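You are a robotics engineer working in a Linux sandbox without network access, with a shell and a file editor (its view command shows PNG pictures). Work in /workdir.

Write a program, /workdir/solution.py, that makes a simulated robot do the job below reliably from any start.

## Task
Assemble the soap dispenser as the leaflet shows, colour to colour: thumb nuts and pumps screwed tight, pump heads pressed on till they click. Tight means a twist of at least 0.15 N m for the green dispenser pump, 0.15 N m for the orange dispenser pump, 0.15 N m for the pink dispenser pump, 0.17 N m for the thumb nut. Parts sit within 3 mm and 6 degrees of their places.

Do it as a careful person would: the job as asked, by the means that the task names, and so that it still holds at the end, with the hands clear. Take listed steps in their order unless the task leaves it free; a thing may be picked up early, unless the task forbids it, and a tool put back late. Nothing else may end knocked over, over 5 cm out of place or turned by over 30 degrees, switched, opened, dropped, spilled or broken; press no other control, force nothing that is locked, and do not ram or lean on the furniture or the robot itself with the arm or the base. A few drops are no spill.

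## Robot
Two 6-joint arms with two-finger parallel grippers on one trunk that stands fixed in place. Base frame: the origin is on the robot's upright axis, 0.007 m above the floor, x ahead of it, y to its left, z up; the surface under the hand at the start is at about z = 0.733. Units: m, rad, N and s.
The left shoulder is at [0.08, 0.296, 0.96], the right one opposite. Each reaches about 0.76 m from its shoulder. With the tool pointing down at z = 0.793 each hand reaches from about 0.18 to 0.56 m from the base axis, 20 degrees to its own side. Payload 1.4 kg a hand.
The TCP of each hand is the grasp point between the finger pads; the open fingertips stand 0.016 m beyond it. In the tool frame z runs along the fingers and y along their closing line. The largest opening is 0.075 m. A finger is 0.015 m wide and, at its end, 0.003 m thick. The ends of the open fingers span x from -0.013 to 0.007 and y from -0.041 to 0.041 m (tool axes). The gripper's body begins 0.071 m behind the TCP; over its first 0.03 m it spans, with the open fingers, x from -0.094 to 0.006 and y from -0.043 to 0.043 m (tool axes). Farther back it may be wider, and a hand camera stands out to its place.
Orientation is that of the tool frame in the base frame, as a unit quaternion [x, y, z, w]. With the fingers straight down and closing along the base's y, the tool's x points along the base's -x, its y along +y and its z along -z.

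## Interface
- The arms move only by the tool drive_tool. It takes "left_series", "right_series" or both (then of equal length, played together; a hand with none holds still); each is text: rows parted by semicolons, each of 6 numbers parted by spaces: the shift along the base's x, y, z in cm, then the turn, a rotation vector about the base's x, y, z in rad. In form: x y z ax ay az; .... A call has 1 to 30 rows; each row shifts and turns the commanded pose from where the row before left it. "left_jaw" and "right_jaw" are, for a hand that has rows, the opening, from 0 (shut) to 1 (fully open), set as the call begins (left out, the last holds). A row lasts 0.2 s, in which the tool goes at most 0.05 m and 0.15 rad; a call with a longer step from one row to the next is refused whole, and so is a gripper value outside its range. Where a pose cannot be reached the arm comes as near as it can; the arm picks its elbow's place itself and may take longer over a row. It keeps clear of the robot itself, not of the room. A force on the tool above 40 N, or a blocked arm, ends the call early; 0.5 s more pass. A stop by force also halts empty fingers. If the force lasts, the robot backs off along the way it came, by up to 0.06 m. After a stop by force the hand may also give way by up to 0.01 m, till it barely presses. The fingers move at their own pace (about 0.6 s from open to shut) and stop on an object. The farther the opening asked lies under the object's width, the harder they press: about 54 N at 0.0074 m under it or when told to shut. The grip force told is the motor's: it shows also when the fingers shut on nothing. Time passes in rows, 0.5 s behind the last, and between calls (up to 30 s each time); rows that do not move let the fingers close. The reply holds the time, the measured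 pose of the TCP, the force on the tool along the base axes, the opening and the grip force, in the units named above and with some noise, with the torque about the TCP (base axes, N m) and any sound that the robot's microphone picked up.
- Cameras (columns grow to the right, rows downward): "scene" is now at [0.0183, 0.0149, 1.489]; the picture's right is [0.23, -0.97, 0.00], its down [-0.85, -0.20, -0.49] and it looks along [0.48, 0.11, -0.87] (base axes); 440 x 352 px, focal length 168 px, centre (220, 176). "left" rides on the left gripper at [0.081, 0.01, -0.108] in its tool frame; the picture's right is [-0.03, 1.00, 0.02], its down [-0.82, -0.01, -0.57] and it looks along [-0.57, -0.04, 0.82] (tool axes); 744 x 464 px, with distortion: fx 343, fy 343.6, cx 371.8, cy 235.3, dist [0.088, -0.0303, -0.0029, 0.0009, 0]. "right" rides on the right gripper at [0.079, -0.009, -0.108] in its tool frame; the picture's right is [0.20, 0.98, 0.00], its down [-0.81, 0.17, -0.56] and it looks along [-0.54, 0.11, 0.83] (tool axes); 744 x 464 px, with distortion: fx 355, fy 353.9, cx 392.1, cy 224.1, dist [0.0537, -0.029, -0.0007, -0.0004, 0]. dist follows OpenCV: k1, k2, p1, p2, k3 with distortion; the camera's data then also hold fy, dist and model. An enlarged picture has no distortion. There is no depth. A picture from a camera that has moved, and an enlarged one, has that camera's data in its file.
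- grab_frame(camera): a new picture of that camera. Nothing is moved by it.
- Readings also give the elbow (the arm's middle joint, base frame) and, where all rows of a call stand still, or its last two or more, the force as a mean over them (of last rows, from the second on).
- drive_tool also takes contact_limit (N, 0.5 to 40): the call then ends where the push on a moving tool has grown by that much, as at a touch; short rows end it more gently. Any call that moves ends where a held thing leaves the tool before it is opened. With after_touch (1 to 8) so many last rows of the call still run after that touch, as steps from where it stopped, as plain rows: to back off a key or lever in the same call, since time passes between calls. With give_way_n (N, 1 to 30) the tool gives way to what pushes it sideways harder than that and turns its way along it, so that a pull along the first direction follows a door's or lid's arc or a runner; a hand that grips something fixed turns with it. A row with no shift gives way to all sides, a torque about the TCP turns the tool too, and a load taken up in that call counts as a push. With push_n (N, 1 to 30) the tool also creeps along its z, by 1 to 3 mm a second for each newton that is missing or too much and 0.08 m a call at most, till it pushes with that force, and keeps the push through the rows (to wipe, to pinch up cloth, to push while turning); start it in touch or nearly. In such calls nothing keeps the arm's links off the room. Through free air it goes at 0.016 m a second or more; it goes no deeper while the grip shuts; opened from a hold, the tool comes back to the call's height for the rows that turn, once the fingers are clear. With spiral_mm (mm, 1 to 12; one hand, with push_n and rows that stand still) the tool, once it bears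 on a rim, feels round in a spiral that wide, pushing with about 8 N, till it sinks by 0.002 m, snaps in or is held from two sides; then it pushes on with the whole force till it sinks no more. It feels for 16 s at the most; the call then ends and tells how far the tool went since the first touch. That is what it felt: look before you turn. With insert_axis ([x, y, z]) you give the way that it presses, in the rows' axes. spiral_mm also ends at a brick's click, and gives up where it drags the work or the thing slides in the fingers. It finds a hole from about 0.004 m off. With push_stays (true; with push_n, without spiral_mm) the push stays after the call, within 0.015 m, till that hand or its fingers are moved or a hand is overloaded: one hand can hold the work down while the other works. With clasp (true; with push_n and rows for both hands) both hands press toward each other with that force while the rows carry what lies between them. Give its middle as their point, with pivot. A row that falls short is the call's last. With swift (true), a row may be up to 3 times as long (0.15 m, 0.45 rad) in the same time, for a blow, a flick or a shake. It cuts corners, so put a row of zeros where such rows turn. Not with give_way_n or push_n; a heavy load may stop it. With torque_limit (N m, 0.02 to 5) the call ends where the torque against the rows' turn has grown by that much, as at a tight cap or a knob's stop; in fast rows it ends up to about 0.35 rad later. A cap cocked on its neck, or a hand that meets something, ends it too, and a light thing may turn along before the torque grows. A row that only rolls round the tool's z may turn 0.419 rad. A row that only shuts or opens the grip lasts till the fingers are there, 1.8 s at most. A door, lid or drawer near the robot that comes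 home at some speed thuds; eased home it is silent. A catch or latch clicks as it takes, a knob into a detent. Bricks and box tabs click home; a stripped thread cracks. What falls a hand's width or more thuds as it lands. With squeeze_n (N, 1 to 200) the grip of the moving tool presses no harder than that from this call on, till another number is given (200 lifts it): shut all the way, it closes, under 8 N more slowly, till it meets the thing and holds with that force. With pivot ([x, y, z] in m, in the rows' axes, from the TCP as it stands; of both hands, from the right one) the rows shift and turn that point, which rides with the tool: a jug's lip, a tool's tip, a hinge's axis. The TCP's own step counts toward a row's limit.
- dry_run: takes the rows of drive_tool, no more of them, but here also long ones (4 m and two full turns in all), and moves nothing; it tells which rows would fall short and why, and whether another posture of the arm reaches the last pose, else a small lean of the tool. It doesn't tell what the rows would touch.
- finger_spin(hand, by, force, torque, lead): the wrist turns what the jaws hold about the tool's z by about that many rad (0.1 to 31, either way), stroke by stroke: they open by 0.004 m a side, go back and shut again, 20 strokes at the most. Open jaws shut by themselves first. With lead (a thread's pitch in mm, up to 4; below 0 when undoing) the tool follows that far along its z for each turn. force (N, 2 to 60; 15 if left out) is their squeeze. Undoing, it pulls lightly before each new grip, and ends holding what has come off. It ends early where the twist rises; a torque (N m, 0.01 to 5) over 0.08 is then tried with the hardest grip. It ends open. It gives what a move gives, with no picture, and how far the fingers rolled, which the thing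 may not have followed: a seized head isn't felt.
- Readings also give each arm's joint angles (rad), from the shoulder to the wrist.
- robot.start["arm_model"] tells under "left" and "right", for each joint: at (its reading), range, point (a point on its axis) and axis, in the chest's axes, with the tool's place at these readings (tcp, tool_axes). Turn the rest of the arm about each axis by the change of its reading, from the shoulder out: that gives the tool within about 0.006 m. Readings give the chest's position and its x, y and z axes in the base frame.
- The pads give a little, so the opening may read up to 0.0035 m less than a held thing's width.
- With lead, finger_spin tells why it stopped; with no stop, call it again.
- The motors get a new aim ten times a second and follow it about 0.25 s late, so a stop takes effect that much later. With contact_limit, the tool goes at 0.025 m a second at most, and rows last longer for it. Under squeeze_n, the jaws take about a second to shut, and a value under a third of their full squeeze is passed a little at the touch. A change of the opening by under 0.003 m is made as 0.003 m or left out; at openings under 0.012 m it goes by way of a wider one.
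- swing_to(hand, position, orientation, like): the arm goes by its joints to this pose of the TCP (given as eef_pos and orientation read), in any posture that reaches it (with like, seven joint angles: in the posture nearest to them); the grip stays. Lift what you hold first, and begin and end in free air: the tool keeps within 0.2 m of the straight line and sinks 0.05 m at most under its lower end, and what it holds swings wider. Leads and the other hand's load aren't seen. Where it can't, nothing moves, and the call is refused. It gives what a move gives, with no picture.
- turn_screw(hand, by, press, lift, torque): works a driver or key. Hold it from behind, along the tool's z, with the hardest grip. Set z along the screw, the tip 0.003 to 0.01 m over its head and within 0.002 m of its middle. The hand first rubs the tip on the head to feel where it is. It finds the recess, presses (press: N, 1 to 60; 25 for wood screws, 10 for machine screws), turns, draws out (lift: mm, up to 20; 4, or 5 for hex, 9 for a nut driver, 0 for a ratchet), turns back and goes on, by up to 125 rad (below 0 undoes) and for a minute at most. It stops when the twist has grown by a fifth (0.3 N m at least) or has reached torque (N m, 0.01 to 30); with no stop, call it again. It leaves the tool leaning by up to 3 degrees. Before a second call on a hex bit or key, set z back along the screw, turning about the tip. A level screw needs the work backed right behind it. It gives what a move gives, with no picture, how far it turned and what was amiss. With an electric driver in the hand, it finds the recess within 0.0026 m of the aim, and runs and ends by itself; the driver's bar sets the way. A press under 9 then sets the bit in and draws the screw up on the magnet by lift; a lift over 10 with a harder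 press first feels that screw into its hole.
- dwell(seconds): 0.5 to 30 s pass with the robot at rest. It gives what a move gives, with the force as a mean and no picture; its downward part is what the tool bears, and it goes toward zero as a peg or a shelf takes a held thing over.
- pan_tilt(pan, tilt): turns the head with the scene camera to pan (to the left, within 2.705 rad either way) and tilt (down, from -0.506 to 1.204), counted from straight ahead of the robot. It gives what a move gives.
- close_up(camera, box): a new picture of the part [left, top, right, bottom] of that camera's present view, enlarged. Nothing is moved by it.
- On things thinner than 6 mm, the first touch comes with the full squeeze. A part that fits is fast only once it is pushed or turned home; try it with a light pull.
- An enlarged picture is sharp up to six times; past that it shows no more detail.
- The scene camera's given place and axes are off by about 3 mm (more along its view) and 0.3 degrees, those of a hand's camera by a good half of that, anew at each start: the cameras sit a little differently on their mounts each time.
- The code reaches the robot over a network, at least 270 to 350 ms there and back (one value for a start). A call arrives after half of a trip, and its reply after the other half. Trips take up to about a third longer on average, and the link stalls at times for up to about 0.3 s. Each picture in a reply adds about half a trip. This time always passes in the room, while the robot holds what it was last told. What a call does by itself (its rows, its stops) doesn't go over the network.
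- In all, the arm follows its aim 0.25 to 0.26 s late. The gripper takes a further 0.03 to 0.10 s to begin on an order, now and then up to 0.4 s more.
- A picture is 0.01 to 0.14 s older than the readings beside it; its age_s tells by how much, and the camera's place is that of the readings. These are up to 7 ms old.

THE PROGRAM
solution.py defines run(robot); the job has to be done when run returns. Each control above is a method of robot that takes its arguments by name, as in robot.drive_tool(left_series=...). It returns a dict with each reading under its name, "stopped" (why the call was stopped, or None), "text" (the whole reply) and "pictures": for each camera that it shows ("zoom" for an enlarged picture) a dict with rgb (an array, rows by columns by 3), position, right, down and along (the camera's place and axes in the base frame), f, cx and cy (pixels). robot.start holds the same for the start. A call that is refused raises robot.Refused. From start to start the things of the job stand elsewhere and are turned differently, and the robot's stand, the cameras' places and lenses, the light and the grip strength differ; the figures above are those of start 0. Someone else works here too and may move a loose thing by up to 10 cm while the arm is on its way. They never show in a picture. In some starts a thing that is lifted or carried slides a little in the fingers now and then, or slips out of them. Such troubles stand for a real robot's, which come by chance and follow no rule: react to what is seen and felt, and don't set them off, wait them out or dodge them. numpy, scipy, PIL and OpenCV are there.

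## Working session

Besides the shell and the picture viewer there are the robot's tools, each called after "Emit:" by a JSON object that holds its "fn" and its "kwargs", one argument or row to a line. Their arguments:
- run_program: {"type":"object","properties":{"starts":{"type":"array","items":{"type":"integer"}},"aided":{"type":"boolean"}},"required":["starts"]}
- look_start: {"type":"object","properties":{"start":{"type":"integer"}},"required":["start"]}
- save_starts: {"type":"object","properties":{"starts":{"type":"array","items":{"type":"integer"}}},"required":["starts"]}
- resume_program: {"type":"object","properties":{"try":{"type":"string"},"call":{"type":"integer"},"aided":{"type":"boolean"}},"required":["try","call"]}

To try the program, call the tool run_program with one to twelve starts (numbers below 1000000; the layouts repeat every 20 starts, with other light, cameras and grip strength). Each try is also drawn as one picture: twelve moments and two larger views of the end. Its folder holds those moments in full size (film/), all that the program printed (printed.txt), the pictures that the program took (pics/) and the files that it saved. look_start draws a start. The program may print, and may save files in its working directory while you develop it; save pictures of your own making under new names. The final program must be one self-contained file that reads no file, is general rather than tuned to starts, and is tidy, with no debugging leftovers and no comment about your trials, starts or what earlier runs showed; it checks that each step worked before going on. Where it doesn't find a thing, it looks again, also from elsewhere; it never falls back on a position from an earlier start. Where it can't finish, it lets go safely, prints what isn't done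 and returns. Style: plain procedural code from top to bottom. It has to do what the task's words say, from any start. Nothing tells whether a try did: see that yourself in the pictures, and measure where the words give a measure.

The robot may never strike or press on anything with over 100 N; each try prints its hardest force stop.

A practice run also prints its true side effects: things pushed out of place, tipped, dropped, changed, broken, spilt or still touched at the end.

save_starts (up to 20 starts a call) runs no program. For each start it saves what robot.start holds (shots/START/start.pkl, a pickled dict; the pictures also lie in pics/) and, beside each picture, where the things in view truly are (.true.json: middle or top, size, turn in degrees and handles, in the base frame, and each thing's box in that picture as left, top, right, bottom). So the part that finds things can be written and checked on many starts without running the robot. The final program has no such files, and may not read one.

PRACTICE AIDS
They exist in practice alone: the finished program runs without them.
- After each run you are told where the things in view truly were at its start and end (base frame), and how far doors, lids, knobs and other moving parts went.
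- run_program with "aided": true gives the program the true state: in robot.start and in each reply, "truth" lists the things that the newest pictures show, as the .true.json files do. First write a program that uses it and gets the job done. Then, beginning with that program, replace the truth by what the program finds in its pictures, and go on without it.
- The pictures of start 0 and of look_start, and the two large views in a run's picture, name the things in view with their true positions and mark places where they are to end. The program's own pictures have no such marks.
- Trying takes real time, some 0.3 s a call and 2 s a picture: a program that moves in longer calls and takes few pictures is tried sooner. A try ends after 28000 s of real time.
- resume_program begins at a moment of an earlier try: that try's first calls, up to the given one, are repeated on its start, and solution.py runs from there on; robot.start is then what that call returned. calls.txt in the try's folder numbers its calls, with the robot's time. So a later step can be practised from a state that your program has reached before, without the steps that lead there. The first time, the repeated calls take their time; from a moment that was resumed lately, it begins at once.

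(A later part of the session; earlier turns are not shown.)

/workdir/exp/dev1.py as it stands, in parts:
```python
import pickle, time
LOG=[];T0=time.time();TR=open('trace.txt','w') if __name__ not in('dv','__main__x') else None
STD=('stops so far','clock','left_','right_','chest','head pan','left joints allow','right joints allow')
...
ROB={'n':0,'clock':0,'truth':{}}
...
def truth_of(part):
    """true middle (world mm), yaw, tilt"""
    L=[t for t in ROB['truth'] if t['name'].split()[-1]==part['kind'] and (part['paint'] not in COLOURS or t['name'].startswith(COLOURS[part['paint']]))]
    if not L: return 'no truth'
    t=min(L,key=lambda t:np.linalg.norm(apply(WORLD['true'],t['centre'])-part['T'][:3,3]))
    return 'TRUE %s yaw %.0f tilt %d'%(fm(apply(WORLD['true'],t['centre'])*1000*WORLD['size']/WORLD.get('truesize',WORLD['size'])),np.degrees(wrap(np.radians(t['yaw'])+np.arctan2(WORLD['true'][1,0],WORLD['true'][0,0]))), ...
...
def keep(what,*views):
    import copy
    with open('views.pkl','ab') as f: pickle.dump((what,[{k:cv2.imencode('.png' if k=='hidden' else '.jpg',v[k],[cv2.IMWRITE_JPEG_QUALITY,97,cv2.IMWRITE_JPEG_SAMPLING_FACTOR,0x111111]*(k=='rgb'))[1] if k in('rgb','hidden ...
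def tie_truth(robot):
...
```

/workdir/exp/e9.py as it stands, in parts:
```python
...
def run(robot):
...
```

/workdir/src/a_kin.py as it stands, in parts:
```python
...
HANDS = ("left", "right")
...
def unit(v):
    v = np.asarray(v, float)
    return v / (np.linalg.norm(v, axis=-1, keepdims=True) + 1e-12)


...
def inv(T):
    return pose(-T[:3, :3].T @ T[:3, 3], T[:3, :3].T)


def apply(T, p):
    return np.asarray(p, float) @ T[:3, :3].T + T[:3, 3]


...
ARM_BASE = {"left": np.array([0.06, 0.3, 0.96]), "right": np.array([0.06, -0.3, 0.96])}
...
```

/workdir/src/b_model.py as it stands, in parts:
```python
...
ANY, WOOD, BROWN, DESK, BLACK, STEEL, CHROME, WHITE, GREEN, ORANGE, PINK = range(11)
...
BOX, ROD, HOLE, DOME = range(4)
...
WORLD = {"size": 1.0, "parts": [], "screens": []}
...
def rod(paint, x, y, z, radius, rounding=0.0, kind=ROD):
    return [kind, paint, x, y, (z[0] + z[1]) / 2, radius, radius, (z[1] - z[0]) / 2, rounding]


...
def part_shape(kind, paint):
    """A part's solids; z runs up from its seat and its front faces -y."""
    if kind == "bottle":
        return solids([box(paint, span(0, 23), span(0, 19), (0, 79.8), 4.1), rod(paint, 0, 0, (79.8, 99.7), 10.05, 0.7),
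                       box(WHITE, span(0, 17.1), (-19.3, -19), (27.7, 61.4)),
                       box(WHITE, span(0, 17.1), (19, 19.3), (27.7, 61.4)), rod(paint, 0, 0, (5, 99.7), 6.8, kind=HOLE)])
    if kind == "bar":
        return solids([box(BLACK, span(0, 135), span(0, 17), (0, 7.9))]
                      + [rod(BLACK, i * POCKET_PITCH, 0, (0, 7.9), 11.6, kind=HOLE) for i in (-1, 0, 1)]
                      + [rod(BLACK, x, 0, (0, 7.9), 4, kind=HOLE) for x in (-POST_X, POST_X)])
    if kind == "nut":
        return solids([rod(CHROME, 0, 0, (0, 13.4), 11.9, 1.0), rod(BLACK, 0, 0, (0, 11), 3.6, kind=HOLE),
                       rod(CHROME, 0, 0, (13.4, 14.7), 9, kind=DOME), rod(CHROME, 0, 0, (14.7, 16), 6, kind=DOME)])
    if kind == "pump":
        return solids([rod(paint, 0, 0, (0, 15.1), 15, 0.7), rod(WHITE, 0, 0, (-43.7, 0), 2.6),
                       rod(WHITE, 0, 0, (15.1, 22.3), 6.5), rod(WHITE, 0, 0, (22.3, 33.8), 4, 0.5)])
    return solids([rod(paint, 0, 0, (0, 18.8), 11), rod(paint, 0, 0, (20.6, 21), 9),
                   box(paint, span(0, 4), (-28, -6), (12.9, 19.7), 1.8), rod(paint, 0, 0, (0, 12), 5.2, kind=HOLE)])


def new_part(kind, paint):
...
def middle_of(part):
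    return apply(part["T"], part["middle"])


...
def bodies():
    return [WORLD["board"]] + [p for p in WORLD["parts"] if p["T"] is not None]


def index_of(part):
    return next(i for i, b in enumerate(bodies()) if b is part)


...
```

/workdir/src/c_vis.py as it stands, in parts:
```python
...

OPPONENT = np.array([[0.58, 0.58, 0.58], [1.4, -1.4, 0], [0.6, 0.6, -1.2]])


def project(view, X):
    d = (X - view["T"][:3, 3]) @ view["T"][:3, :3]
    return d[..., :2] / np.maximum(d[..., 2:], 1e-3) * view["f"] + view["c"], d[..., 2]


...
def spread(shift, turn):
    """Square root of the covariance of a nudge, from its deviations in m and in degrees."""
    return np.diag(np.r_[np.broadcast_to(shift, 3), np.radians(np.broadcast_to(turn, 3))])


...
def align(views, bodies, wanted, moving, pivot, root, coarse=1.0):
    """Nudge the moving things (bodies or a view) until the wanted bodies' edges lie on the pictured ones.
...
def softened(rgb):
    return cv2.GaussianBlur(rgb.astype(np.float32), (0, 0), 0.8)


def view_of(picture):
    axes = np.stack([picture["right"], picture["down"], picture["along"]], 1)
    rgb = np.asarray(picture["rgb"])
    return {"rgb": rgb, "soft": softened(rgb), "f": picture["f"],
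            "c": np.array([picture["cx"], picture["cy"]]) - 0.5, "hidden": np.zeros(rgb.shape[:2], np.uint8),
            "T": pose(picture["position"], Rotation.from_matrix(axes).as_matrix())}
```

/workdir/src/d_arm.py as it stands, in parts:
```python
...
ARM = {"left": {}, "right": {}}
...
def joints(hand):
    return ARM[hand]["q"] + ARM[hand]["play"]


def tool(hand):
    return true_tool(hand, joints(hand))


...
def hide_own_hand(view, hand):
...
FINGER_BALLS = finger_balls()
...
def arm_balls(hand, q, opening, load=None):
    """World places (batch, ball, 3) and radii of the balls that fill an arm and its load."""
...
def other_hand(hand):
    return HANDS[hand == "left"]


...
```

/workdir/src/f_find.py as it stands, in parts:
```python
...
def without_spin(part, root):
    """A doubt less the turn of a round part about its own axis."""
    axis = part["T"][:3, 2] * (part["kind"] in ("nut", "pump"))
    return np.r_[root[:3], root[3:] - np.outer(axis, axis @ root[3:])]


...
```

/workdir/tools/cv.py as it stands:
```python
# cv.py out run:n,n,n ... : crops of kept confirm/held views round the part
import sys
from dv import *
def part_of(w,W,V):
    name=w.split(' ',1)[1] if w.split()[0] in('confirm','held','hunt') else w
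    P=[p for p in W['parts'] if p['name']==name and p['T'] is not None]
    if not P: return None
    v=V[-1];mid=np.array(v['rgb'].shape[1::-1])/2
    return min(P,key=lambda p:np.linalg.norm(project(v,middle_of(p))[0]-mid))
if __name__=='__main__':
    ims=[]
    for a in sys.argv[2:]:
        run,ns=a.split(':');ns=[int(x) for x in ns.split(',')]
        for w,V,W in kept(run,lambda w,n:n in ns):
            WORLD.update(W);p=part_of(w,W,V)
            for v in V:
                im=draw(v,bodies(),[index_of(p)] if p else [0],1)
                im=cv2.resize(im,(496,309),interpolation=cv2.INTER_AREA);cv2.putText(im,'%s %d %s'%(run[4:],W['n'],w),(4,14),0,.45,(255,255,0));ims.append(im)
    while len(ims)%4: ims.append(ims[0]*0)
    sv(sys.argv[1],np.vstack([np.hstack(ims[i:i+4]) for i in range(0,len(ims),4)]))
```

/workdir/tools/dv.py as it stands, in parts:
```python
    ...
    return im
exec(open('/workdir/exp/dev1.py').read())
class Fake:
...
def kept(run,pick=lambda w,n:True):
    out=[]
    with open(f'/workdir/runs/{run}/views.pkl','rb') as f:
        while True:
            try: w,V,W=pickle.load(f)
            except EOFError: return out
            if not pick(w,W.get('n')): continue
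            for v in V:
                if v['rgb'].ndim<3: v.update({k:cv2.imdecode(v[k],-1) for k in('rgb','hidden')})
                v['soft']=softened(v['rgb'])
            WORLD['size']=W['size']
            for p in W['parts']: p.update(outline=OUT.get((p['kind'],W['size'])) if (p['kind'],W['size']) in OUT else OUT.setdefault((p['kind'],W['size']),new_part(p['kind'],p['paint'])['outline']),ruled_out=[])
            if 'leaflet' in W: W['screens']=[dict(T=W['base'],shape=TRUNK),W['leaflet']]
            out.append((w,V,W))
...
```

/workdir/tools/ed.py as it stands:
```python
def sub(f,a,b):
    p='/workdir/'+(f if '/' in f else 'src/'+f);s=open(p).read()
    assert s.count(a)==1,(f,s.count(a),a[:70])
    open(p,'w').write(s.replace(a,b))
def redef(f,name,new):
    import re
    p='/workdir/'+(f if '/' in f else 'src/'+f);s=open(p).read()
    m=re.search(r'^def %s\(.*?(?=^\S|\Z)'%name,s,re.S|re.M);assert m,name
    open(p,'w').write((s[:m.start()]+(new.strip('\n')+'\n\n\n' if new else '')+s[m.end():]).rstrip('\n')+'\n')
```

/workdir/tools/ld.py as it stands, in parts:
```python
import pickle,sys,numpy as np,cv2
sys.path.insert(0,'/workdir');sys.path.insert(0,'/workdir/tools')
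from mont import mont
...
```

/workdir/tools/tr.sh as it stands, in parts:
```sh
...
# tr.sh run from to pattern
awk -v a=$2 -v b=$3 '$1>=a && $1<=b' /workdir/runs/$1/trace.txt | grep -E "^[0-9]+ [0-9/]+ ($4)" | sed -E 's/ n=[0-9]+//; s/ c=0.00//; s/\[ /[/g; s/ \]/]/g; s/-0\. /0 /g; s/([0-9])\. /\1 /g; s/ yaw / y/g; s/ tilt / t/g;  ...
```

View /tmp/a.png

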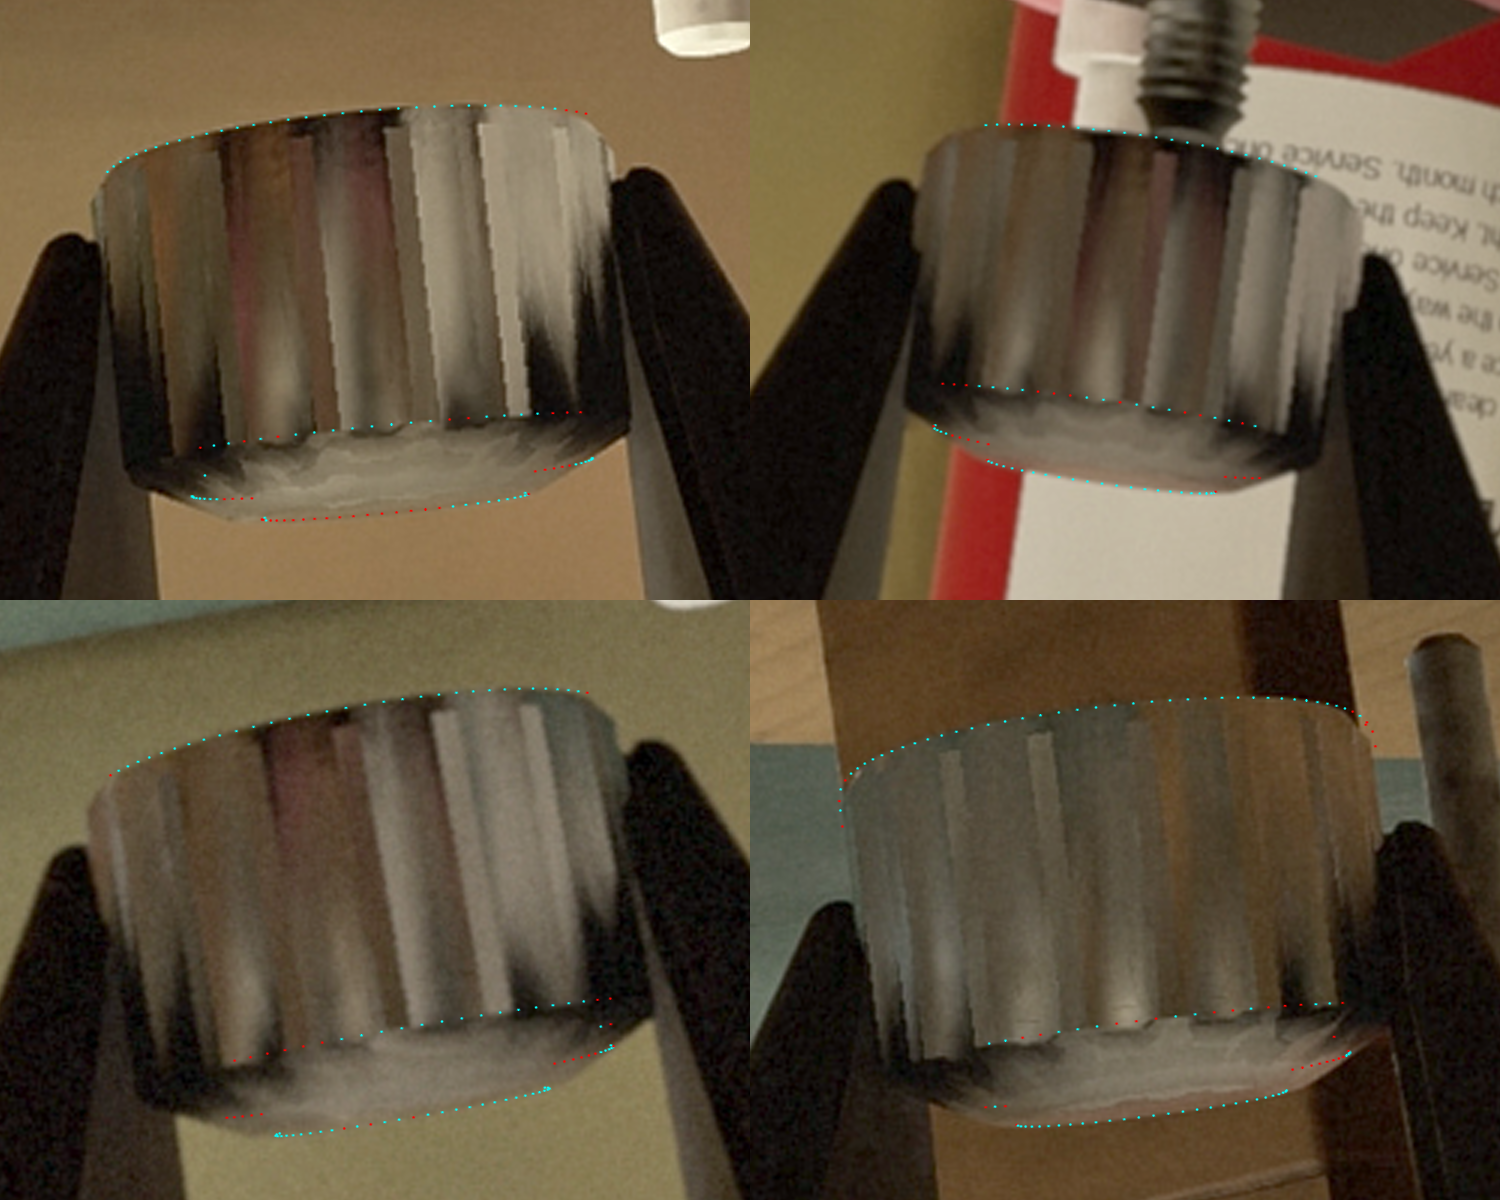

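```bash
cd /workdir
sed -n '/^def look_at/,$p' src/f_find.py; sed -n '/^def furniture/,/^def restate_aims/p' src/d_arm.py; grep -n '"hidden"\|in_sight\|hide_' src/*.py | cut -c1-170
```

```text
def look_at(robot, place, earlier, part):
    """A hand camera's view of a place from close by and from another side than the earlier views, or None."""
    attitudes = [pose(R=tool_axes(heading, lean)) for heading in HEADINGS for lean in np.arange(-0.9, 1.0, 0.15)]
    reaches = np.repeat([0.175, 0.215, 0.275, 0.345], len(attitudes)) + min(part["radius"], 0.06)
    T = np.array([pose(place) @ A @ pose([0.34 * r - 0.08, 0, 0.108 - 0.94 * r]) for A, r in zip(attitudes * 4, reaches)])
    options = []
    for hand in HANDS:
        q, room = solve(hand, T)
        at = np.flatnonzero(room > 0.08)
        if len(at):
            camera = T[at] @ ARM[hand]["mount"]
            sight = unit(camera[:, :3, 3] - place)
            points, radii = arm_balls(hand, q[at], FULL_OPENING)
            clear = distances(obstacles(), points, radii)
            if any(bottle["T"] is None for bottle in parts_of("bottle")):
                clear = np.minimum(clear, (points[..., 2] - radii).min(1) - 0.1)
            cost = 8 * reaches[at] + 3 * view_blocked(camera[:, :3, 3], place, part) + 5 * np.maximum(0.65 - sight[:, 2], 0)
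            cost += 1.2 * np.linalg.norm((q[at] - joints(hand)) * LEVERS, axis=1) + 40 * (0.03 - clear)
            cost += (camera[:, :3, 2] * unit(camera[:, :3, 3])).sum(1)
            for view in earlier:
                cost += 12 * np.maximum(sight @ unit(view["T"][:3, 3] - place) - 0.75, 0)
            able = (clear > 0.015) & (trunk_room(hand, q[at]) > 0.01)
            options += [(c, hand, angles) for c, angles in zip(cost[able], q[at][able])]
    for _, hand, q in sorted(options, key=lambda option: option[0])[:12:4]:
        if park(robot, other_hand(hand)) and travel(robot, hand, q):
            return locate_hand(robot, hand, part)
    return None


def inspect(robot, part):
    """Make sure of a part's pose with two views from close by, and follow it up if it shows elsewhere."""
    for _ in range(3):
        place, views = middle_of(part), []
        for _ in range(2):
            views += filter(None, [look_at(robot, place, views, part)])
        keep(part["name"], *views)
        if not views:
            return
        if not recognise(views, part, 0.5):
            part["ruled_out"].append(place)
            if not recognise(views[-1:], part):
                return
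        elif np.linalg.norm(middle_of(part) - place) < 0.025:
            resting = judge(views, part, part["T"])
            free = judge(views, part, part["T"], without_spin(part, spread(0.002, 8)))
            trace("recognised", part, [free])
            T = (free if free[0] > resting[0] + 0.15 else resting)[2]
            part.update(T=T, last=T, sure=True)
            return


def hunt(robot, part):
    """Search the work area with the hand cameras, first where the head camera can't see."""
    spots = np.stack(np.meshgrid(*np.linspace(*WORK_AREA, 30).T, 0.004), -1).reshape(-1, 3)

    def shown(view, reach):
        uv, depth = project(view, spots)
        return in_sight(view, uv) & (depth > 0.05) & (depth < np.minimum(reach, cast(bodies(), view, uv)[0]))

    head = dict(WORLD["lens"], T=WORLD["eye"], hidden=np.zeros_like(WORLD["lens"]["hidden"]))
    hide_arms(head, HANDS)
    chance = np.where(shown(head, 9), 0.1, 1) * (distances(obstacles(), spots[:, None], 0.0) > 0.002)
    if part["last"] is not None:
        chance /= 0.1 + np.linalg.norm((spots - part["last"][:3, 3])[:, :2], axis=1)
    near = np.linalg.norm(spots[:, None] - spots, axis=2) < 0.06
    for _ in range(14):
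        best = np.argmax(near @ chance * (chance > 0))
        view = look_at(robot, spots[best], [], part)
        chance[near[best]] *= 0.3
        if view is not None:
            chance[shown(view, 0.4)] *= 0.05
            keep("hunt " + part["name"], view)
            if recognise([view], part):
                inspect(robot, part)
        if part["T"] is not None:
            return


def locate(robot, part):
    """Make sure of where a part lies: by a close look, else with the head camera, else by a search."""
    if part["T"] is not None and not part["sure"]:
        inspect(robot, part)
    if part["T"] is None:
        for hand in HANDS:
            park(robot, hand)
        survey(robot)
        if part["T"] is not None and not part["sure"]:
            inspect(robot, part)
    if part["T"] is None:
        hunt(robot, part)
    part["ruled_out"] = []
    return part["T"] is not None
def furniture():
    """Coarse solids of the board's fittings, the desk, the walls, the leaflet and the robot's own deck."""
    rows = [box(ANY, span(0, 289), (-204, 94), (-40, 0)), box(ANY, span(0, 148), span(0, 41), (0, FLOOR_Z)),
            box(ANY, span(0, 93), span(0, 23), (0, 23.5)), box(ANY, (200, 240), (-170, 60), (0, RACK_Z))]
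    rows += [rod(ANY, x, -160, (0, 7), 3.1) for x in (-120, -60, 0)]
    for s in (-1, 1):
        rows += [rod(ANY, s * POST_X, 0, (0, SHOULDER_Z), 6), rod(ANY, s * POST_X, 0, (0, STUD_Z), 3),
                 box(ANY, span(s * 97, 2.6), (-117, -73), (0, 12))]
    room = np.array([box(ANY, (-0.7, 0.7), (-0.24, 0.7), (-0.3, kit(DESK_Z))), box(ANY, (-1.2, -0.6), (0.03, 1), (-1, 2)),
                     box(ANY, (-0.7, -0.39), (0.01, 1), (-1, 0.04)), box(ANY, (0.58, 1), (-0.3, 1), (-1, 2)),
                     box(ANY, (0.42, 1), (0.02, 1), (-1, 2))])
    return [{"T": np.eye(4), "shape": solids(rows)}, {"T": np.eye(4), "shape": room}] + WORLD["screens"]


def distances(things, points, radii, enough=0.03):
    """The least gap between each set of balls and the things, counted up to enough."""
    flat = points.reshape(-1, 3).T.astype(np.float32, order="C")
    radii = np.broadcast_to(radii, points.shape[:-1]).ravel().astype(np.float32)
    least = np.full(len(radii), enough, np.float32)
    low, high = (flat - radii).min(1, initial=9) - enough, (flat + radii).max(1, initial=-9) + enough
    for thing in things:
        shape, T = thing["shape"].astype(np.float32), thing["T"].astype(np.float32)
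        middle, half = apply(T, shape[:, 2:5]), shape[:, 5:8] @ np.abs(T[:3, :3]).T
        close = ((middle + half > low) & (middle - half < high)).all(1)
        for i in np.flatnonzero(close & (shape[:, 0] != HOLE) & (shape[:, 5:7].min(1) > 0.001)):
            near = np.flatnonzero(flat[2] - radii < middle[i, 2] + half[i, 2] + enough)
            x, y, z = np.abs(T[:3, :3].T @ (flat[:, near] - middle[i, :, None].astype(np.float32)))
            hx, hy, hz = shape[i, 5:8]
            a, b = (x - hx, y - hy) if shape[i, 0] == BOX else (np.hypot(x, y) - hx, -1)
            outside = np.sqrt(np.maximum(a, 0) ** 2 + np.maximum(b, 0) ** 2 + np.maximum(z - hz, 0) ** 2)
            inside = np.minimum(np.maximum(np.maximum(a, b), z - hz), 0)
            least[near] = np.minimum(least[near], outside + inside - radii[near])
    return least.reshape(points.shape[:-1]).min(-1)


def obstacles(*ignored):
    """All that the arms keep clear of; a missing part counts where it was last seen."""
    parts = [p for p in WORLD["parts"] if not any(p is other for other in ignored)]
    return furniture() + [p for p in parts if p["T"] is not None] + [
        dict(p, T=p["last"]) for p in parts if p["T"] is None and p["last"] is not None and p["last"][2, 3] < 0.02]


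def other_hand(hand):
    return HANDS[hand == "left"]


def trunk_room(hand, q):
    """The gap to the trunk as the robot's own guard reckons it, from the motors' angles."""
    balls, T = hand_balls(hand, FULL_OPENING), fk(hand, q)
    balls = balls[(balls[:, 3] > 0.012) | (balls[:, 2] > 0.012)]
    points = balls[:, :3] @ T[:, :3, :3].transpose(0, 2, 1) + T[:, None, :3, 3]
    return distances([{"T": np.eye(4), "shape": TRUNK}], points, balls[:, 3] + 0.008)


def clearance(hand, q, things):
    """Free room round the arm and its load at each set of joint angles, the other arm included."""
    arm, other = ARM[hand], other_hand(hand)
    points, radii = arm_balls(hand, q, max(arm["opening"], arm["jaw"]), arm["held"])
    theirs, their_radii = arm_balls(other, joints(other)[None], ARM[other]["opening"])
    between = np.linalg.norm(points[:, ::-3, None] - theirs[0, ::-3], axis=-1) - radii[::-3, None] - their_radii[::-3]
    return np.min([distances(things, points, radii), between.min((1, 2)) - 0.02, trunk_room(hand, q)], 0)


LEVERS = np.array([0.55, 0.55, 0.4, 0.25, 0.2, 0.15])


def find_route(hand, goal, berth):
    """Joint waypoints to the goal that give everything this berth, except near the ends; or None."""
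    start, things = joints(hand), obstacles(ARM[hand]["held"])
    ends = clearance(hand, np.array([start, goal]), things) - 0.002

    def length(a, b):
        return np.linalg.norm((a - b) * LEVERS, axis=-1)

    def free(a, b):
        q = np.linspace(a, b, int(length(a, b) / 0.012) + 2)
        wanted = np.minimum((ends + 6 * berth * np.c_[length(q, start), length(q, goal)]).min(1), berth)
        return (clearance(hand, q, things) >= wanted).all()

    def raised(q):
        T = true_tool(hand, q)
        inward = unit((apply(WORLD["base"], ARM_BASE[hand]) - T[:3, 3]) * [1, 1, 0])
        found, room = solve(hand, np.array([shifted(T, UP * up + inward * back) for up in (0.04, 0.08, 0.13, 0.19)
                                            for back in (0, 0.04, 0.09)]))
        return [p for p in found[room > 0.03] if free(q, p)]

    if free(start, goal):
        return [goal]
    outs, ins = [start] + raised(start), [goal] + raised(goal)
    pairs = sorted(((a, b) for a in outs for b in ins), key=lambda p: length(start, p[0]) + length(*p) + length(p[1], goal))
    for a, b in pairs[:25] + pairs[25::4]:
        if free(a, b):
            return [a, b, goal]
    rng = np.random.default_rng(1)
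    for attempt in range(150):
        a, b = outs[rng.integers(len(outs))], ins[rng.integers(len(ins))]
        via = a + (b - a) * rng.uniform(size=6)
        via[1:4] += (np.array([0.1, 0.0, 1.1]) - via[1:4]) * rng.uniform(0.2, 1) + rng.normal(size=3) * attempt / 500
        via = np.clip(via, JOINT_LOW + 0.05, JOINT_HIGH - 0.05)
        if free(a, via) and free(via, b):
            return [a, via, b, goal]
    return None


# ---------------------------------------------------------------- moving

def restate_aims(robot):
src/c_vis.py:109:def in_sight(view, uv, margin=3):
src/c_vis.py:113:    return ok & (view["hidden"][at[:, 1], at[:, 0]] == 0)
src/c_vis.py:126:    keep = in_sight(view, uv) & (depth > 0.03)
src/c_vis.py:249:            "c": np.array([picture["cx"], picture["cy"]]) - 0.5, "hidden": np.zeros(rgb.shape[:2], np.uint8),
src/d_arm.py:103:def hide_own_hand(view, hand):
src/d_arm.py:110:        cv2.fillConvexPoly(view["hidden"], hull, 1)
src/d_arm.py:113:def hide_arms(view, hands):
src/d_arm.py:119:                cv2.circle(view["hidden"], uv.astype(int).tolist(), int(view["f"] * (radius + 0.005) / depth), 1, -1)
src/d_arm.py:134:    hide_own_hand(view, hand)
src/d_arm.py:135:    hide_arms(view, [other_hand(hand)])
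src/f_find.py:54:    reply = robot.close_up(camera="scene", box=zoom_box(WORLD["lens"]["hidden"].shape[::-1], middle, zoom))
src/f_find.py:61:    zoom, frame = min(6.0, 1120 / lens["f"]), np.array(lens["hidden"].shape[::-1])
src/f_find.py:72:        for source, canvas in ((piece["rgb"], rgb), (1 - piece["hidden"], covered)):
src/f_find.py:76:    hide_arms(view, HANDS)
src/f_find.py:109:    shown = view["hidden"][::2, ::2] == 0
src/f_find.py:413:        return in_sight(view, uv) & (depth > 0.05) & (depth < np.minimum(reach, cast(bodies(), view, uv)[0]))
src/f_find.py:415:    head = dict(WORLD["lens"], T=WORLD["eye"], hidden=np.zeros_like(WORLD["lens"]["hidden"]))
src/f_find.py:416:    hide_arms(head, HANDS)
```

```bash
cd /workdir; for s in 018_start0 019_start101 019_start102 019_start105 019_start114; do grep -E "^[0-9]+ [0-9/]+ (press|SAID heard: snap)" runs/$s/trace.txt | awk '/press 6 /{first=$0} /snap/{f=1;next} f{print first; print $0; f=0}' | sed -E 's/^[0-9]+ [0-9/]+ //; s/\] \[.*//; s/\[ /[/g' | paste - - ; done
```

```text
press 6 [-0.2 -1.7 30.9][-0.4 0. -0. ] F [0.6 1. 4.8	press 26 [-2.8 -2.7 19.3][-0.9 1.6 -0.1] F [1.2 2.4 17.5
press 6 [-1.4 1. 27.2][0.1 0.4 -0.2] F [-2. -2. 5.5	press 22 [-3.4 3. 15.9][0.5 1.6 -0.1] F [-1.5 -1.2 17.1
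press 6 [-0.4 -0.4 28.2][-0.5 0.3 0.4] F [-2.4 -6.1 2.9	press 18 [-0.6 -3.1 16.1][-1.7 0.4 0.4] F [-1.6 -3.3 13.6
press 6 [-0.4 -1.3 28.6][0.1 -0. 0.1] F [-0.3 -1.8 3.2	press 22 [-2.3 -5.2 14.9][-1.4 0.4 0.2] F [0.9 3.2 16.6
press 6 [0.4 -0.8 30.1][-0.2 -0.2 -0.2] F [2.3 4.2 7.2	press 22 [-2.1 -3.9 16. ][-1.5 0.7 -0. ] F [0.4 -0.4 16.7
press 6 [-0.5 -0.9 29.3][-0.3 0. 0. ] F [-0.8 -1.6 3.4	press 22 [-1.6 -4.7 16.9][-1.9 0.2 0.1] F [-0.1 0.9 18.9
press 6 [0.1 -0.4 31.2][0.1 -0. 0.3] F [-3. -0.9 1.9	press 22 [-1.5 -0.9 19.9][-0.2 1. 0.4] F [-2.5 0.4 16.3
press 6 [0.4 -1. 29.9][-0.2 -0.4 -0.1] F [-1.3 3.9 6. 	press 18 [0. -4. 19.2][-1.3 -0.2 -0.1] F [0.5 1.9 13.1
press 6 [0.3 -0.7 29.7][-0.3 -0.1 0.1] F [-0.6 -3.2 3.6	press 22 [-0.5 -4.2 18.3][-1.8 0.2 0.3] F [-0.4 -2.1 17.4
press 6 [0.3 -1.3 28.8][0.1 0.3 179.5] F [1.3 0.2 4.5	press 22 [-1.4 -4.3 17.7][1. 2.7 179.5] F [0.9 0.7 17.1
press 6 [-0.8 -1.2 30.6][-0.3 -0. 0.1] F [-1.2 0.4 5.2	press 22 [-0.6 -3.6 19.1][-1.6 0.4 0. ] F [-0.5 1.9 14.4
press 6 [0.6 -1.9 28.5][-3.3 -0.2 0.4] F [2.2 0.8 3.7	press 22 [0.1 -6.1 15.2][-5.3 0.1 0.4] F [1.4 1.3 18.6
press 6 [-1.5 -0.2 26.4][0.4 -0.3 -0.1] F [2.2 0.3 4.7	press 22 [-4.5 -1.2 18.2][0.2 0.6 -0.2] F [-0.3 0.6 17.7
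press 6 [1.1 -1.4 30. ][-0.3 0.1 -0. ] F [-1.1 0.5 4.6	press 18 [-0.6 -2.8 20. ][-1.5 0.5 -0. ] F [0.8 0.1 13.1
```

```bash
cd /workdir; cat tools/ed.py; sed -n '/^def view_blocked/,/^def grasp_table/p' src/e_plan.py; sed -n '/^def without_spin/,/^def judge/p' src/f_find.py | head -40; head -12 src/a_kin.py
```

```text
def sub(f,a,b):
    p='/workdir/'+(f if '/' in f else 'src/'+f);s=open(p).read()
    assert s.count(a)==1,(f,s.count(a),a[:70])
    open(p,'w').write(s.replace(a,b))
def redef(f,name,new):
    import re
    p='/workdir/'+(f if '/' in f else 'src/'+f);s=open(p).read()
    m=re.search(r'^def %s\(.*?(?=^\S|\Z)'%name,s,re.S|re.M);assert m,name
    open(p,'w').write((s[:m.start()]+(new.strip('\n')+'\n\n\n' if new else '')+s[m.end():]).rstrip('\n')+'\n')
def view_blocked(eyes, place, part):
    """How much (0 to 1) things other than the part stand between camera places and a place."""
    sight = np.linspace(place, eyes, 20, axis=1)[:, 2:]
    return np.clip(1 - distances(obstacles(part), sight, 0.0, 0.01) / 0.01, 0, 1)


def rights_itself(part):
    return part["kind"] in TILT_THAT_RIGHTS_ITSELF and part["T"][2, 2] < 0.9


def set_down(part, P, G):
    """Tool poses that lay the part at P with grasps G, tilting it a little where that spares the hand a steep lean."""
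    T = P @ G
    lean = np.arctan2(-T[:, 2, 0], -T[:, 2, 2])
    most = TILT_THAT_RIGHTS_ITSELF.get(part["kind"], 0) * (1 if abs(P[2, 2]) > 0.5 else 0.6)
    R = Rotation.from_rotvec(T[:, :3, 1] * np.clip(lean - np.clip(lean, -0.35, 0.65), -most, most)[:, None]).as_matrix()
    outline = part["outline"] @ P[:3, :3].T
    T[:, :3, 3] -= P[:3, 3]
    T[:, :3] = R @ T[:, :3]
    return shifted(T, P[:3, 3] + UP * (outline[:, 2].min() - (R[:, 2] @ outline.T).min(1))[:, None])


def placement_costs(part, P, lift, laying=False):
    """Reach costs by (hand, style, heading) with the part at P."""
    G, own, widths = grasp_table(part)
    costs, things = np.full((2,) + own.shape, np.inf, np.float32), obstacles(part)
    for width in np.unique(widths):
        chosen = (widths == width)[:, None] & (np.isfinite(own) | (abs(P[2, 2]) > 0.99)) & ((P @ G)[..., 2, 2] < 0.1)
        if chosen.any():
            T = set_down(part, P, G[chosen]) if laying else P @ G[chosen]
            for h, hand in enumerate(HANDS):
                costs[h][chosen] = reach_costs(hand, T, width + JAW_ROOM, lift, things)
    return costs


def free_spots(part, poses):
    """A few places on the board, spread over the reach of both arms, with room for the part in each of the poses."""
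    grid = kit([[x, y, 0] for x in range(-255, 180, 12) for y in range(-175, 70, 12)])
    raised = [dict(t, shape=t["shape"][apply(t["T"], t["shape"][:, 2:5])[:, 2] > -0.006]) for t in obstacles(part)]
    balls = part_balls(part)
    points = np.concatenate([apply(P, balls[:, :3]) for P in poses])
    clear = distances(raised, grid[:, None] + points, np.tile(balls[:, 3], len(poses)))
    spots = []
    for wish in kit([[-215, -110], [-215, 20], [-150, -150], [-35, -115], [35, -125], [145, -150]]):
        best = np.argmax(np.where(clear > 0.007, 2.5 * clear - np.linalg.norm(grid[:, :2] - wish, axis=1), -9))
        if clear[best] > 0.007 and all(np.linalg.norm(grid[best] - s) > 0.03 for s in spots):
            spots.append(grid[best])
    return spots


def lift_from(part, P):
    """How far a part has to rise to come free."""
    return float(kit(44)) + 0.012 if part["kind"] == "pump" and P[2, 2] > 0.8 else LIFT


def stopovers(part):
    """Poses at which the part can be set down for another grasp, with the costs of putting and of taking it."""
    places = []
    for P in [P for P in resting_poses(part) if P[2, 2] > max(part["T"][2, 2] - 0.6, -0.5) and part["kind"] != "bar"]:
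        turned = [spin(a) @ P for a in HEADINGS[::2]]
        for poses in [turned] if P[2, 2] > 0.99 else [[Q] for Q in turned]:
            places += [shifted(poses[0], spot) for spot in free_spots(part, poses)]
    if part["kind"] == "pump":
        taken = [middle_of(p) for p in bodies()[1:] if p is not part]
        places += [P for P in rack_seats() if np.linalg.norm(taken - P[:3, 3], axis=1).min() > 0.035]
    if part["kind"] == "bar":
        places += [pose(kit([0, -95, 11.7])) @ spin(a) for a in (0, np.pi)]
    found = []
    for P in places:
        take = placement_costs(part, P, lift_from(part, P))
        put = placement_costs(part, P, LIFT, True) if rights_itself(part) else take
        for turn in range(24 if P[2, 2] > 0.99 and part["kind"] != "bar" else 1):
            found.append((P @ spin(HEADINGS[turn]), np.roll(put, -turn, -1), np.roll(take, -turn, -1)))
    return found


def taking_costs(part):
    """The costs, by (hand, style, heading), of taking the part from where it lies."""
    G, own, _ = grasp_table(part)
    first = placement_costs(part, part["T"], lift_from(part, part["T"])) + own
    for costs, hand in zip(first, HANDS):
        able = np.isfinite(costs)
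        costs[able] += 3 * view_blocked((hovering(part["T"] @ G[able]) @ ARM[hand]["mount"])[:, :3, 3], middle_of(part), part)
    return first


def stretch_for(part, hand, seed):
    """Breed a grasp that just reaches an awkward part, maybe closing aslant.

    Returns its least gap, its pose, and its pose once the pads have set the part straight."""
    zone, rng, things = GRIP_ZONES[part["kind"]][0], np.random.default_rng(seed), obstacles(part)
    width, x, low, high, headings, _ = zone
    limits = np.array([[low + 3.5, -4, -0.4, -4, -8, 0], [high - 2, 4, 0.4, 4, 5, 12]])
    genes = rng.uniform(*limits, (30000, 6))
    for generation in range(12):
        if headings != ALL_ROUND:
            genes[:, 1] = np.round(genes[:, 1] / np.pi) * np.pi
        T = part["T"] @ grasp_poses(x, *genes.T)
        hopeful = np.argsort(-np.minimum(np.minimum(solve(hand, T)[1], -0.3 - T[:, 2, 2]), -0.1), kind="stable")[:1200]
        genes, T = genes[hopeful], T[hopeful]
        held = grasp_poses(x, *(genes * [1, 1, 0, 1, 1, 1]).T)
        touch, gap_left = grasp_fit(part, zone, held)
        gaps = [(touch - 3.5) / 500, gap_left, 0.004 - 0.01 * np.abs(genes[:, 2])]
        for poses in (T, shifted(T, lift_from(part, part["T"]) * UP), hovering(T)):
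            q, room = solve(hand, poses)
            gaps += [(room + 0.02) / 20, trunk_room(hand, q), distances(things, *arm_balls(hand, q, kit(width) + JAW_ROOM))]
        best = np.argsort(-np.min(gaps, 0))[:30]
        result = np.min(gaps, 0)[best[0]], inv(part["T"]) @ T[best[0]], held[best[0]]
        genes = np.repeat(genes[best], 30, 0) + rng.normal(size=(900, 6)) * [2, 0.15, 0.15, 0.1, 3, 3] * 0.8 ** generation
        genes = np.clip(genes, *limits)
    return result


def whims(whim, shape):
    """Random extra costs, which make a repeated attempt take another grasp."""
    return whim * np.random.default_rng(int(whim * 1e3)).random(shape, np.float32)


def plan_move(part, first, rise, direct):
    """The next hand, grasp, width and place on the cheapest way to one of the seats, and whether it is a seat."""
    if not np.isfinite(first).any():
        return None
    G, own, widths = grasp_table(part)
    places, onward = [], []
    for seat in seats_of(part):
        put = placement_costs(part, seat, rise)
        for turn in range(0, 24, {"nut": 1, "pump": 1, "head": 24}.get(part["kind"], 12)):
            places.append(seat @ spin(HEADINGS[turn]))
            onward.append(placement_costs(part, places[-1], rise) if part["kind"] == "bar" else np.roll(put, -turn, -1))
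    count, best = len(places), np.min(onward, 0)
    if not direct or (first + best).min() > min(first.min() + best.min() + REGRASP + 1.5, 99):
        between, at_once = stopovers(part), best
        for _ in range(4):
            left = [REGRASP + (take + own + best).min() for _, _, take in between]
            best = functools.reduce(np.minimum, (put + rest for (_, put, _), rest in zip(between, left)), at_once)
        places += [stop[0] for stop in between]
        onward = [put + (0 if direct else np.inf) for put in onward] + [put + rest for (_, put, _), rest in zip(between, left)]
        best = functools.reduce(np.minimum, onward)
    choice = np.unravel_index((first + best).argmin(), best.shape)
    trace("plan", part["name"], first[choice], own[choice[1:]], best[choice])
    if not np.isfinite((first + best)[choice]):
        return None
    target = int(np.argmin([c[choice] for c in onward]))
    return HANDS[choice[0]], G[choice[1:]], widths[choice[1]], places[target], target < count


def choose_move(part, rise, whim, direct):
    first = taking_costs(part)
    move = plan_move(part, first + whims(whim, first.shape[1:]) + np.repeat(whims(whim, (2, 1, 8)), 3, 2), rise, direct)
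    if move is not None:
        return move
    stretches = [stretch_for(part, hand, int(10 * whim)) for hand in HANDS]
    h = int(stretches[1][0] > stretches[0][0])
    gap_left, grasp, held = stretches[h]
    trace("stretch", HANDS[h], gap_left * 1000, np.degrees(gap(grasp, held)[3:]))
    require(gap_left > -0.001, "no hand gets at it")
    G, own, _ = grasp_table(part)
    unlike = np.linalg.norm((G - held)[..., :3, :] * [1, 1, 1, 30], axis=(2, 3))
    first[h] = np.where(unlike < unlike.min() + 0.1, 10 * unlike, np.inf)
    move = plan_move(part, first, rise, False)
    require(move is not None, "no grasp takes it to its seat")
    return (move[0], grasp) + move[2:]


def plan_strokes(part, seat, rise, whim):
    """The hand, grasp, first heading and sweep that turn a part on its thread with the longest sure strokes."""
    G, own, widths = grasp_table(part)
    costs = placement_costs(part, pose(seat[:3, 3]), rise) + np.where(widths == widths[0], own[:, 0], np.inf)[:, None]
    costs += whims(whim, (2, len(own), 1)) + whims(whim, (2, 1, 1))
    best, worst = (np.inf,), costs
    for steps in range(1, 15):
        worst = np.maximum(worst, np.roll(costs, steps, -1))
        h, style, start = np.unravel_index(worst.argmin(), worst.shape)
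        best = min(best, (worst.min() - 2.5 * np.log(steps), h, style, start, steps))
    if np.isfinite(best[0]):
        return HANDS[best[1]], G[best[2], best[3]], widths[0], HEADINGS[best[4]]
    return None
def without_spin(part, root):
    """A doubt less the turn of a round part about its own axis."""
    axis = part["T"][:3, 2] * (part["kind"] in ("nut", "pump"))
    return np.r_[root[:3], root[3:] - np.outer(axis, axis @ root[3:])]


def judge(views, part, T, root=None):
import functools
import itertools

import cv2
import numpy as np
from scipy.spatial.transform import Rotation

HANDS = ("left", "right")
UP = np.array([0.0, 0.0, 1.0])


def require(condition, trouble):
```

```bash
cd /workdir; cp -r src src_019; cat > /tmp/e.py <<'E'
import sys;sys.path.insert(0,'/workdir/tools')
from ed import *
sub('a_kin.py','from scipy.spatial.transform import Rotation','from scipy.spatial import ConvexHull\nfrom scipy.spatial.transform import Rotation')
sub('c_vis.py','[0.6, 0.6, -1.2]])\n','[0.6, 0.6, -1.2]])\n# What hides a pixel: nothing, a finger (things may yet show in front of it), or the rest of the robot.\nCLEAR, FINGER, COVERED = range(3)\n')
redef('c_vis.py','in_sight','''
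def in_sight(view, uv, behind=CLEAR):
    h, w = view["rgb"].shape[:2]
    ok = (uv[:, 0] > 3) & (uv[:, 0] < w - 4) & (uv[:, 1] > 3) & (uv[:, 1] < h - 4)
    at = np.clip(uv, 0, [w - 1, h - 1]).astype(int)
    return ok & (view["hidden"][at[:, 1], at[:, 0]] <= behind)


def past_fingers(view, X):
    """Whether the lines of sight to points miss the fingers, whose faces are given in the camera's frame."""
    local, free = apply(inv(view["T"]), X), np.ones(len(X), bool)
    for faces in view["fingers"]:
        rate = local @ faces[:, :3].T + 1e-12
        share = -faces[:, 3] / rate
        free &= np.where(rate < 0, share, 0).max(1) > np.minimum(np.where(rate > 0, share, 1).min(1), 1)
    return free
''')
sub('c_vis.py','keep = in_sight(view, uv) & (depth > 0.03)','keep = in_sight(view, uv, FINGER) & past_fingers(view, sharp) & (depth > 0.03)')
sub('c_vis.py','"f": picture["f"],\n','"f": picture["f"], "fingers": [],\n')
redef('d_arm.py','hide_own_hand','''
def hide_hand(view, hand):
    """Mark what a hand's fingers and palm may hide in a view."""
    T, half = tool(hand), 500 * ARM[hand]["opening"] - 0.3
    sections = [[[x, y, z] for x in (8, back) for y in (half, half + thick)]
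                for z, back, thick in ((18, -7, 5), (0, -21, 9), (-20, -39, 17), (-42, -72, 30), (-70, -96, 33))]
    palm = [[x, y, z] for x in (8, -96) for y in (-60, 60) for z in (-57, -85)]
    pieces = [np.concatenate(sections[i:i + 3]) * [1, side, 1] for i in (0, 2) for side in (1, -1)] + [np.array(palm)]
    for corners, mark in zip(pieces, [FINGER] * 4 + [COVERED]):
        X = apply(T, corners / 1000)
        uv, depth = project(view, X)
        if depth.min() > 0.005 or depth.max() > 0.1 and np.linalg.norm(view["T"][:3, 3] - T[:3, 3]) < 0.15:
            cv2.fillConvexPoly(view["hidden"], cv2.convexHull(np.clip(uv, -2e4, 2e4).astype(np.int32)), mark)
            view["fingers"].append(ConvexHull(apply(inv(view["T"]), X)).equations)
''')
redef('d_arm.py','hide_arms','''
def hide_arms(view, hands, skipped=0):
    for hand in hands:
        points, radii = arm_balls(hand, joints(hand)[None], ARM[hand]["opening"])
        upper_arm = np.linspace(apply(WORLD["base"], ARM_BASE[hand]), points[0, -1], 6)
        for uv, depth, radius in zip(*project(view, np.r_[points[0, skipped:], upper_arm]), np.r_[radii[skipped:], [0.05] * 6]):
            if depth > 0.1:
                cv2.circle(view["hidden"], uv.astype(int).tolist(), int(view["f"] * (radius + 0.005) / depth), COVERED, -1)
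''')
sub('d_arm.py','''    hide_own_hand(view, hand)
    hide_arms(view, [other_hand(hand)])
''','''    hide_hand(view, other_hand(hand))
    hide_hand(view, hand)
    hide_arms(view, [other_hand(hand)], 2 * len(FINGER_BALLS))
''')
sub('b_model.py','(13.4, 14.7), 9, kind=DOME), rod(CHROME, 0, 0, (14.7, 16), 6, kind=DOME)','(13.4, 14.7), 9.3, kind=DOME), rod(CHROME, 0, 0, (14.7, 15.9), 7, kind=DOME)')
E
python3 /tmp/e.py; grep -n "in_sight(" src/*.py | cut -c1-150; sed -n 58,80p src/f_find.py; sed -n '/^def weigh_pixels/,/^def without_spin/p' src/f_find.py | grep -n "shown\|^def"
```

```text
src/c_vis.py:111:def in_sight(view, uv, behind=CLEAR):
src/c_vis.py:138:    keep = in_sight(view, uv, FINGER) & past_fingers(view, sharp) & (depth > 0.03)
src/f_find.py:413:        return in_sight(view, uv) & (depth > 0.05) & (depth < np.minimum(reach, cast(bodies(), view, uv)[0]))
def overview(robot):
    """The work area as the head camera sees it, pieced together from enlarged pictures."""
    lens = dict(WORLD["lens"], T=WORLD["eye"])
    zoom, frame = min(6.0, 1120 / lens["f"]), np.array(lens["hidden"].shape[::-1])
    points = np.stack(np.meshgrid(*np.linspace(*WORK_AREA, 40).T, [-0.01, 0.03]), -1).reshape(-1, 3)
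    uv = np.clip(project(lens, points[apply(inv(WORLD["base"]), points)[:, 0] > 0.175])[0], 0, frame - 1) * zoom
    corner, pitch = uv.min(0), frame - 6
    size = np.ptp(uv, axis=0).astype(int)
    centre = lens["c"] * zoom - corner
    rgb, covered = np.zeros((*size[::-1], 3), np.uint8), np.zeros(size[::-1], np.uint8)
    tiles, counts = np.unique((uv - corner) // pitch, axis=0, return_counts=True)
    for tile in tiles[counts > 25]:
        piece = head_picture(robot, (corner + (tile + 0.5) * pitch) / zoom + 0.5, zoom)
        scale = lens["f"] * zoom / piece["f"]
        for source, canvas in ((piece["rgb"], rgb), (1 - piece["hidden"], covered)):
            cv2.warpAffine(source, np.c_[np.eye(2) * scale, centre - scale * piece["c"]], size.tolist(), canvas,
                           borderMode=cv2.BORDER_TRANSPARENT)
    view = dict(lens, rgb=rgb, soft=softened(rgb), f=lens["f"] * zoom, c=centre, hidden=cv2.dilate(1 - covered, np.ones((7, 7))))
    hide_arms(view, HANDS)
    return view


def fit_leaflet(view):
1:def weigh_pixels(view, part):
12:    view.update(signs=alike * (1 - cv2.dilate(as_map(view, expected), np.ones((3, 3)))), against=view["shown"] - alike,
16:def on_level(view, uv, height):
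21:def sightings(view, part):
34:def lattice(middle, cell, half):
38:def sketch(view, part, T, uv):
55:def votes(view, uv, depth):
62:def coverage(view, part):
70:def tops_under(part, view, uv):
85:def ways_to_lie(part, view, uv):
105:def likely_poses(view, part, middle):
127:def lies_level(part, T):
131:def resting_doubt(part, shift, turn):
138:def without_spin(part, root):
```

```bash
cd /workdir; python3 - <<'E'
import sys;sys.path.insert(0,'/workdir/tools')
from ed import *
sub('f_find.py','''    view = dict(lens, rgb=rgb, soft=softened(rgb), f=lens["f"] * zoom, c=centre, hidden=cv2.dilate(1 - covered, np.ones((7, 7))))
''','''    view = dict(lens, rgb=rgb, soft=softened(rgb), f=lens["f"] * zoom, c=centre,
                hidden=COVERED * cv2.dilate(1 - covered, np.ones((7, 7))))
''')
sub('exp/dev1.py',"for k in('rgb','f','c','hidden','T')}","for k in('rgb','f','c','hidden','T','fingers')}")
sub('exp/dev1.py',"tools={h:tool(h) for h in HANDS},","tools={h:tool(h) for h in HANDS},openings={h:ARM[h]['opening'] for h in HANDS},")
sub('tools/dv.py',"                v['soft']=softened(v['rgb'])\n","                v['soft']=softened(v['rgb'])\n                if 'fingers' not in v: v['fingers']=[];v['hidden']=v['hidden']*2\n")
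E
cat > tools/hfit.py <<'E'
import sys;sys.path.insert(0,'/workdir/tools')
import dv
from cv import *
from multiprocessing import Pool
def job(run):
    out=[];last=None;k=0
    for w,V,W in kept(run,lambda w,n:w.startswith('held') and w.split()[-1] in('nut','pump','head')):
        WORLD.update(W);ROB['truth']=W['truth'];v=V[-1]
        hand=min(HANDS,key=lambda h:np.linalg.norm(W['tools'][h][:3,3]-v['T'][:3,3]));T=W['tools'][hand]
        p=min([p for p in W['parts'] if p['name']==w[5:] and p['T'] is not None],key=lambda p:np.linalg.norm(middle_of(p)-T[:3,3]))
        key=(p['name'],tuple(p['origin'][:3,3]))
        if key!=last: last=key;H=p['in_hand'];k=0
        k+=1
        if k not in(2,3): continue
        tr=truth_of(p);true=np.array([float(x) for x in tr.split('[')[1].split(']')[0].split()])/1000
        def err():
            o=p['outline'];c=apply(p['T'],(o.min(0)+o.max(0))/2);ray=unit(c-v['T'][:3,3]);e=(c-true)*1e3
            return '%5.1f %4.1f t%4.1f'%(e@ray,np.linalg.norm(e-ray*(e@ray)),np.degrees(np.arccos(p['T'][2,2]))-float(tr.split()[-1]))
        p.update({x:new_part(p['kind'],p['paint'])[x] for x in('shape','outline')})
        p['T']=T@H;s='%s %4d %-11s el%3.0f anchor %s'%(run[9:],W['n'],p['name'],np.degrees(np.arcsin(unit(v['T'][:3,3]-middle_of(p))[2])),err())
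        for new in(0,1):
            if new:
                dv.tool=lambda h:T;ARM[hand]['opening']=2*p['shape'][0,5]-.0012;v['hidden'][:]=0;hide_hand(v,hand)
            p['T']=T@H;ray=unit(middle_of(p)-v['T'][:3,3])
            root=np.kron(np.eye(2),T[:3,:3])@spread([.001,.0005,.001],[.7,2.5,.7])
            root=without_spin(p,np.c_[root,np.r_[0,0,0,p['T'][:3,2]*.04],np.r_[ray*.005,0,0,0]])
            f=align([v],bodies(),[index_of(p)],[p],T[:3,3],root)
            s+=' | %s n%3d f%.2f'%(err(),f['count'],f['found'])
        out.append(s)
    return out
if __name__=='__main__':
    R=sum(Pool(8).map(job,['019_start%d'%s for s in(101,102,105,109,112,114,118)]),[])
    for kind in('nut','pump','head'):
        L=[r for r in R if kind in r];print('\n'.join(L[::2][:14]))
        A=np.array([[float(x.split()[0]) for x in r.replace('anchor','|').split('|')[1:]] for r in L]);print(kind,'median',np.median(A,0),'mad',1.5*np.median(np.abs(A-np.median(A,0)),0))
E
cd tools; nproc; OMP_NUM_THREADS=1 python3 hfit.py
```

```text
2
Still running in the background as job /tmp/bash_jobs.1000/cf97d35512c0 (pid 6254).
```

```bash
free -m | head -2; ps aux --sort=-%cpu | head -5 | cut -c1-150; cat /tmp/bash_jobs.1000/cf97d35512c0/stderr | tail -5; kill -- -$(cat /tmp/bash_jobs.1000/cf97d35512c0/pid)
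```

```text
               total        used        free      shared  buff/cache   available
Mem:            3984        3446         623          13          79         538
USER       PID %CPU %MEM    VSZ   RSS TTY      STAT START   TIME COMMAND
```

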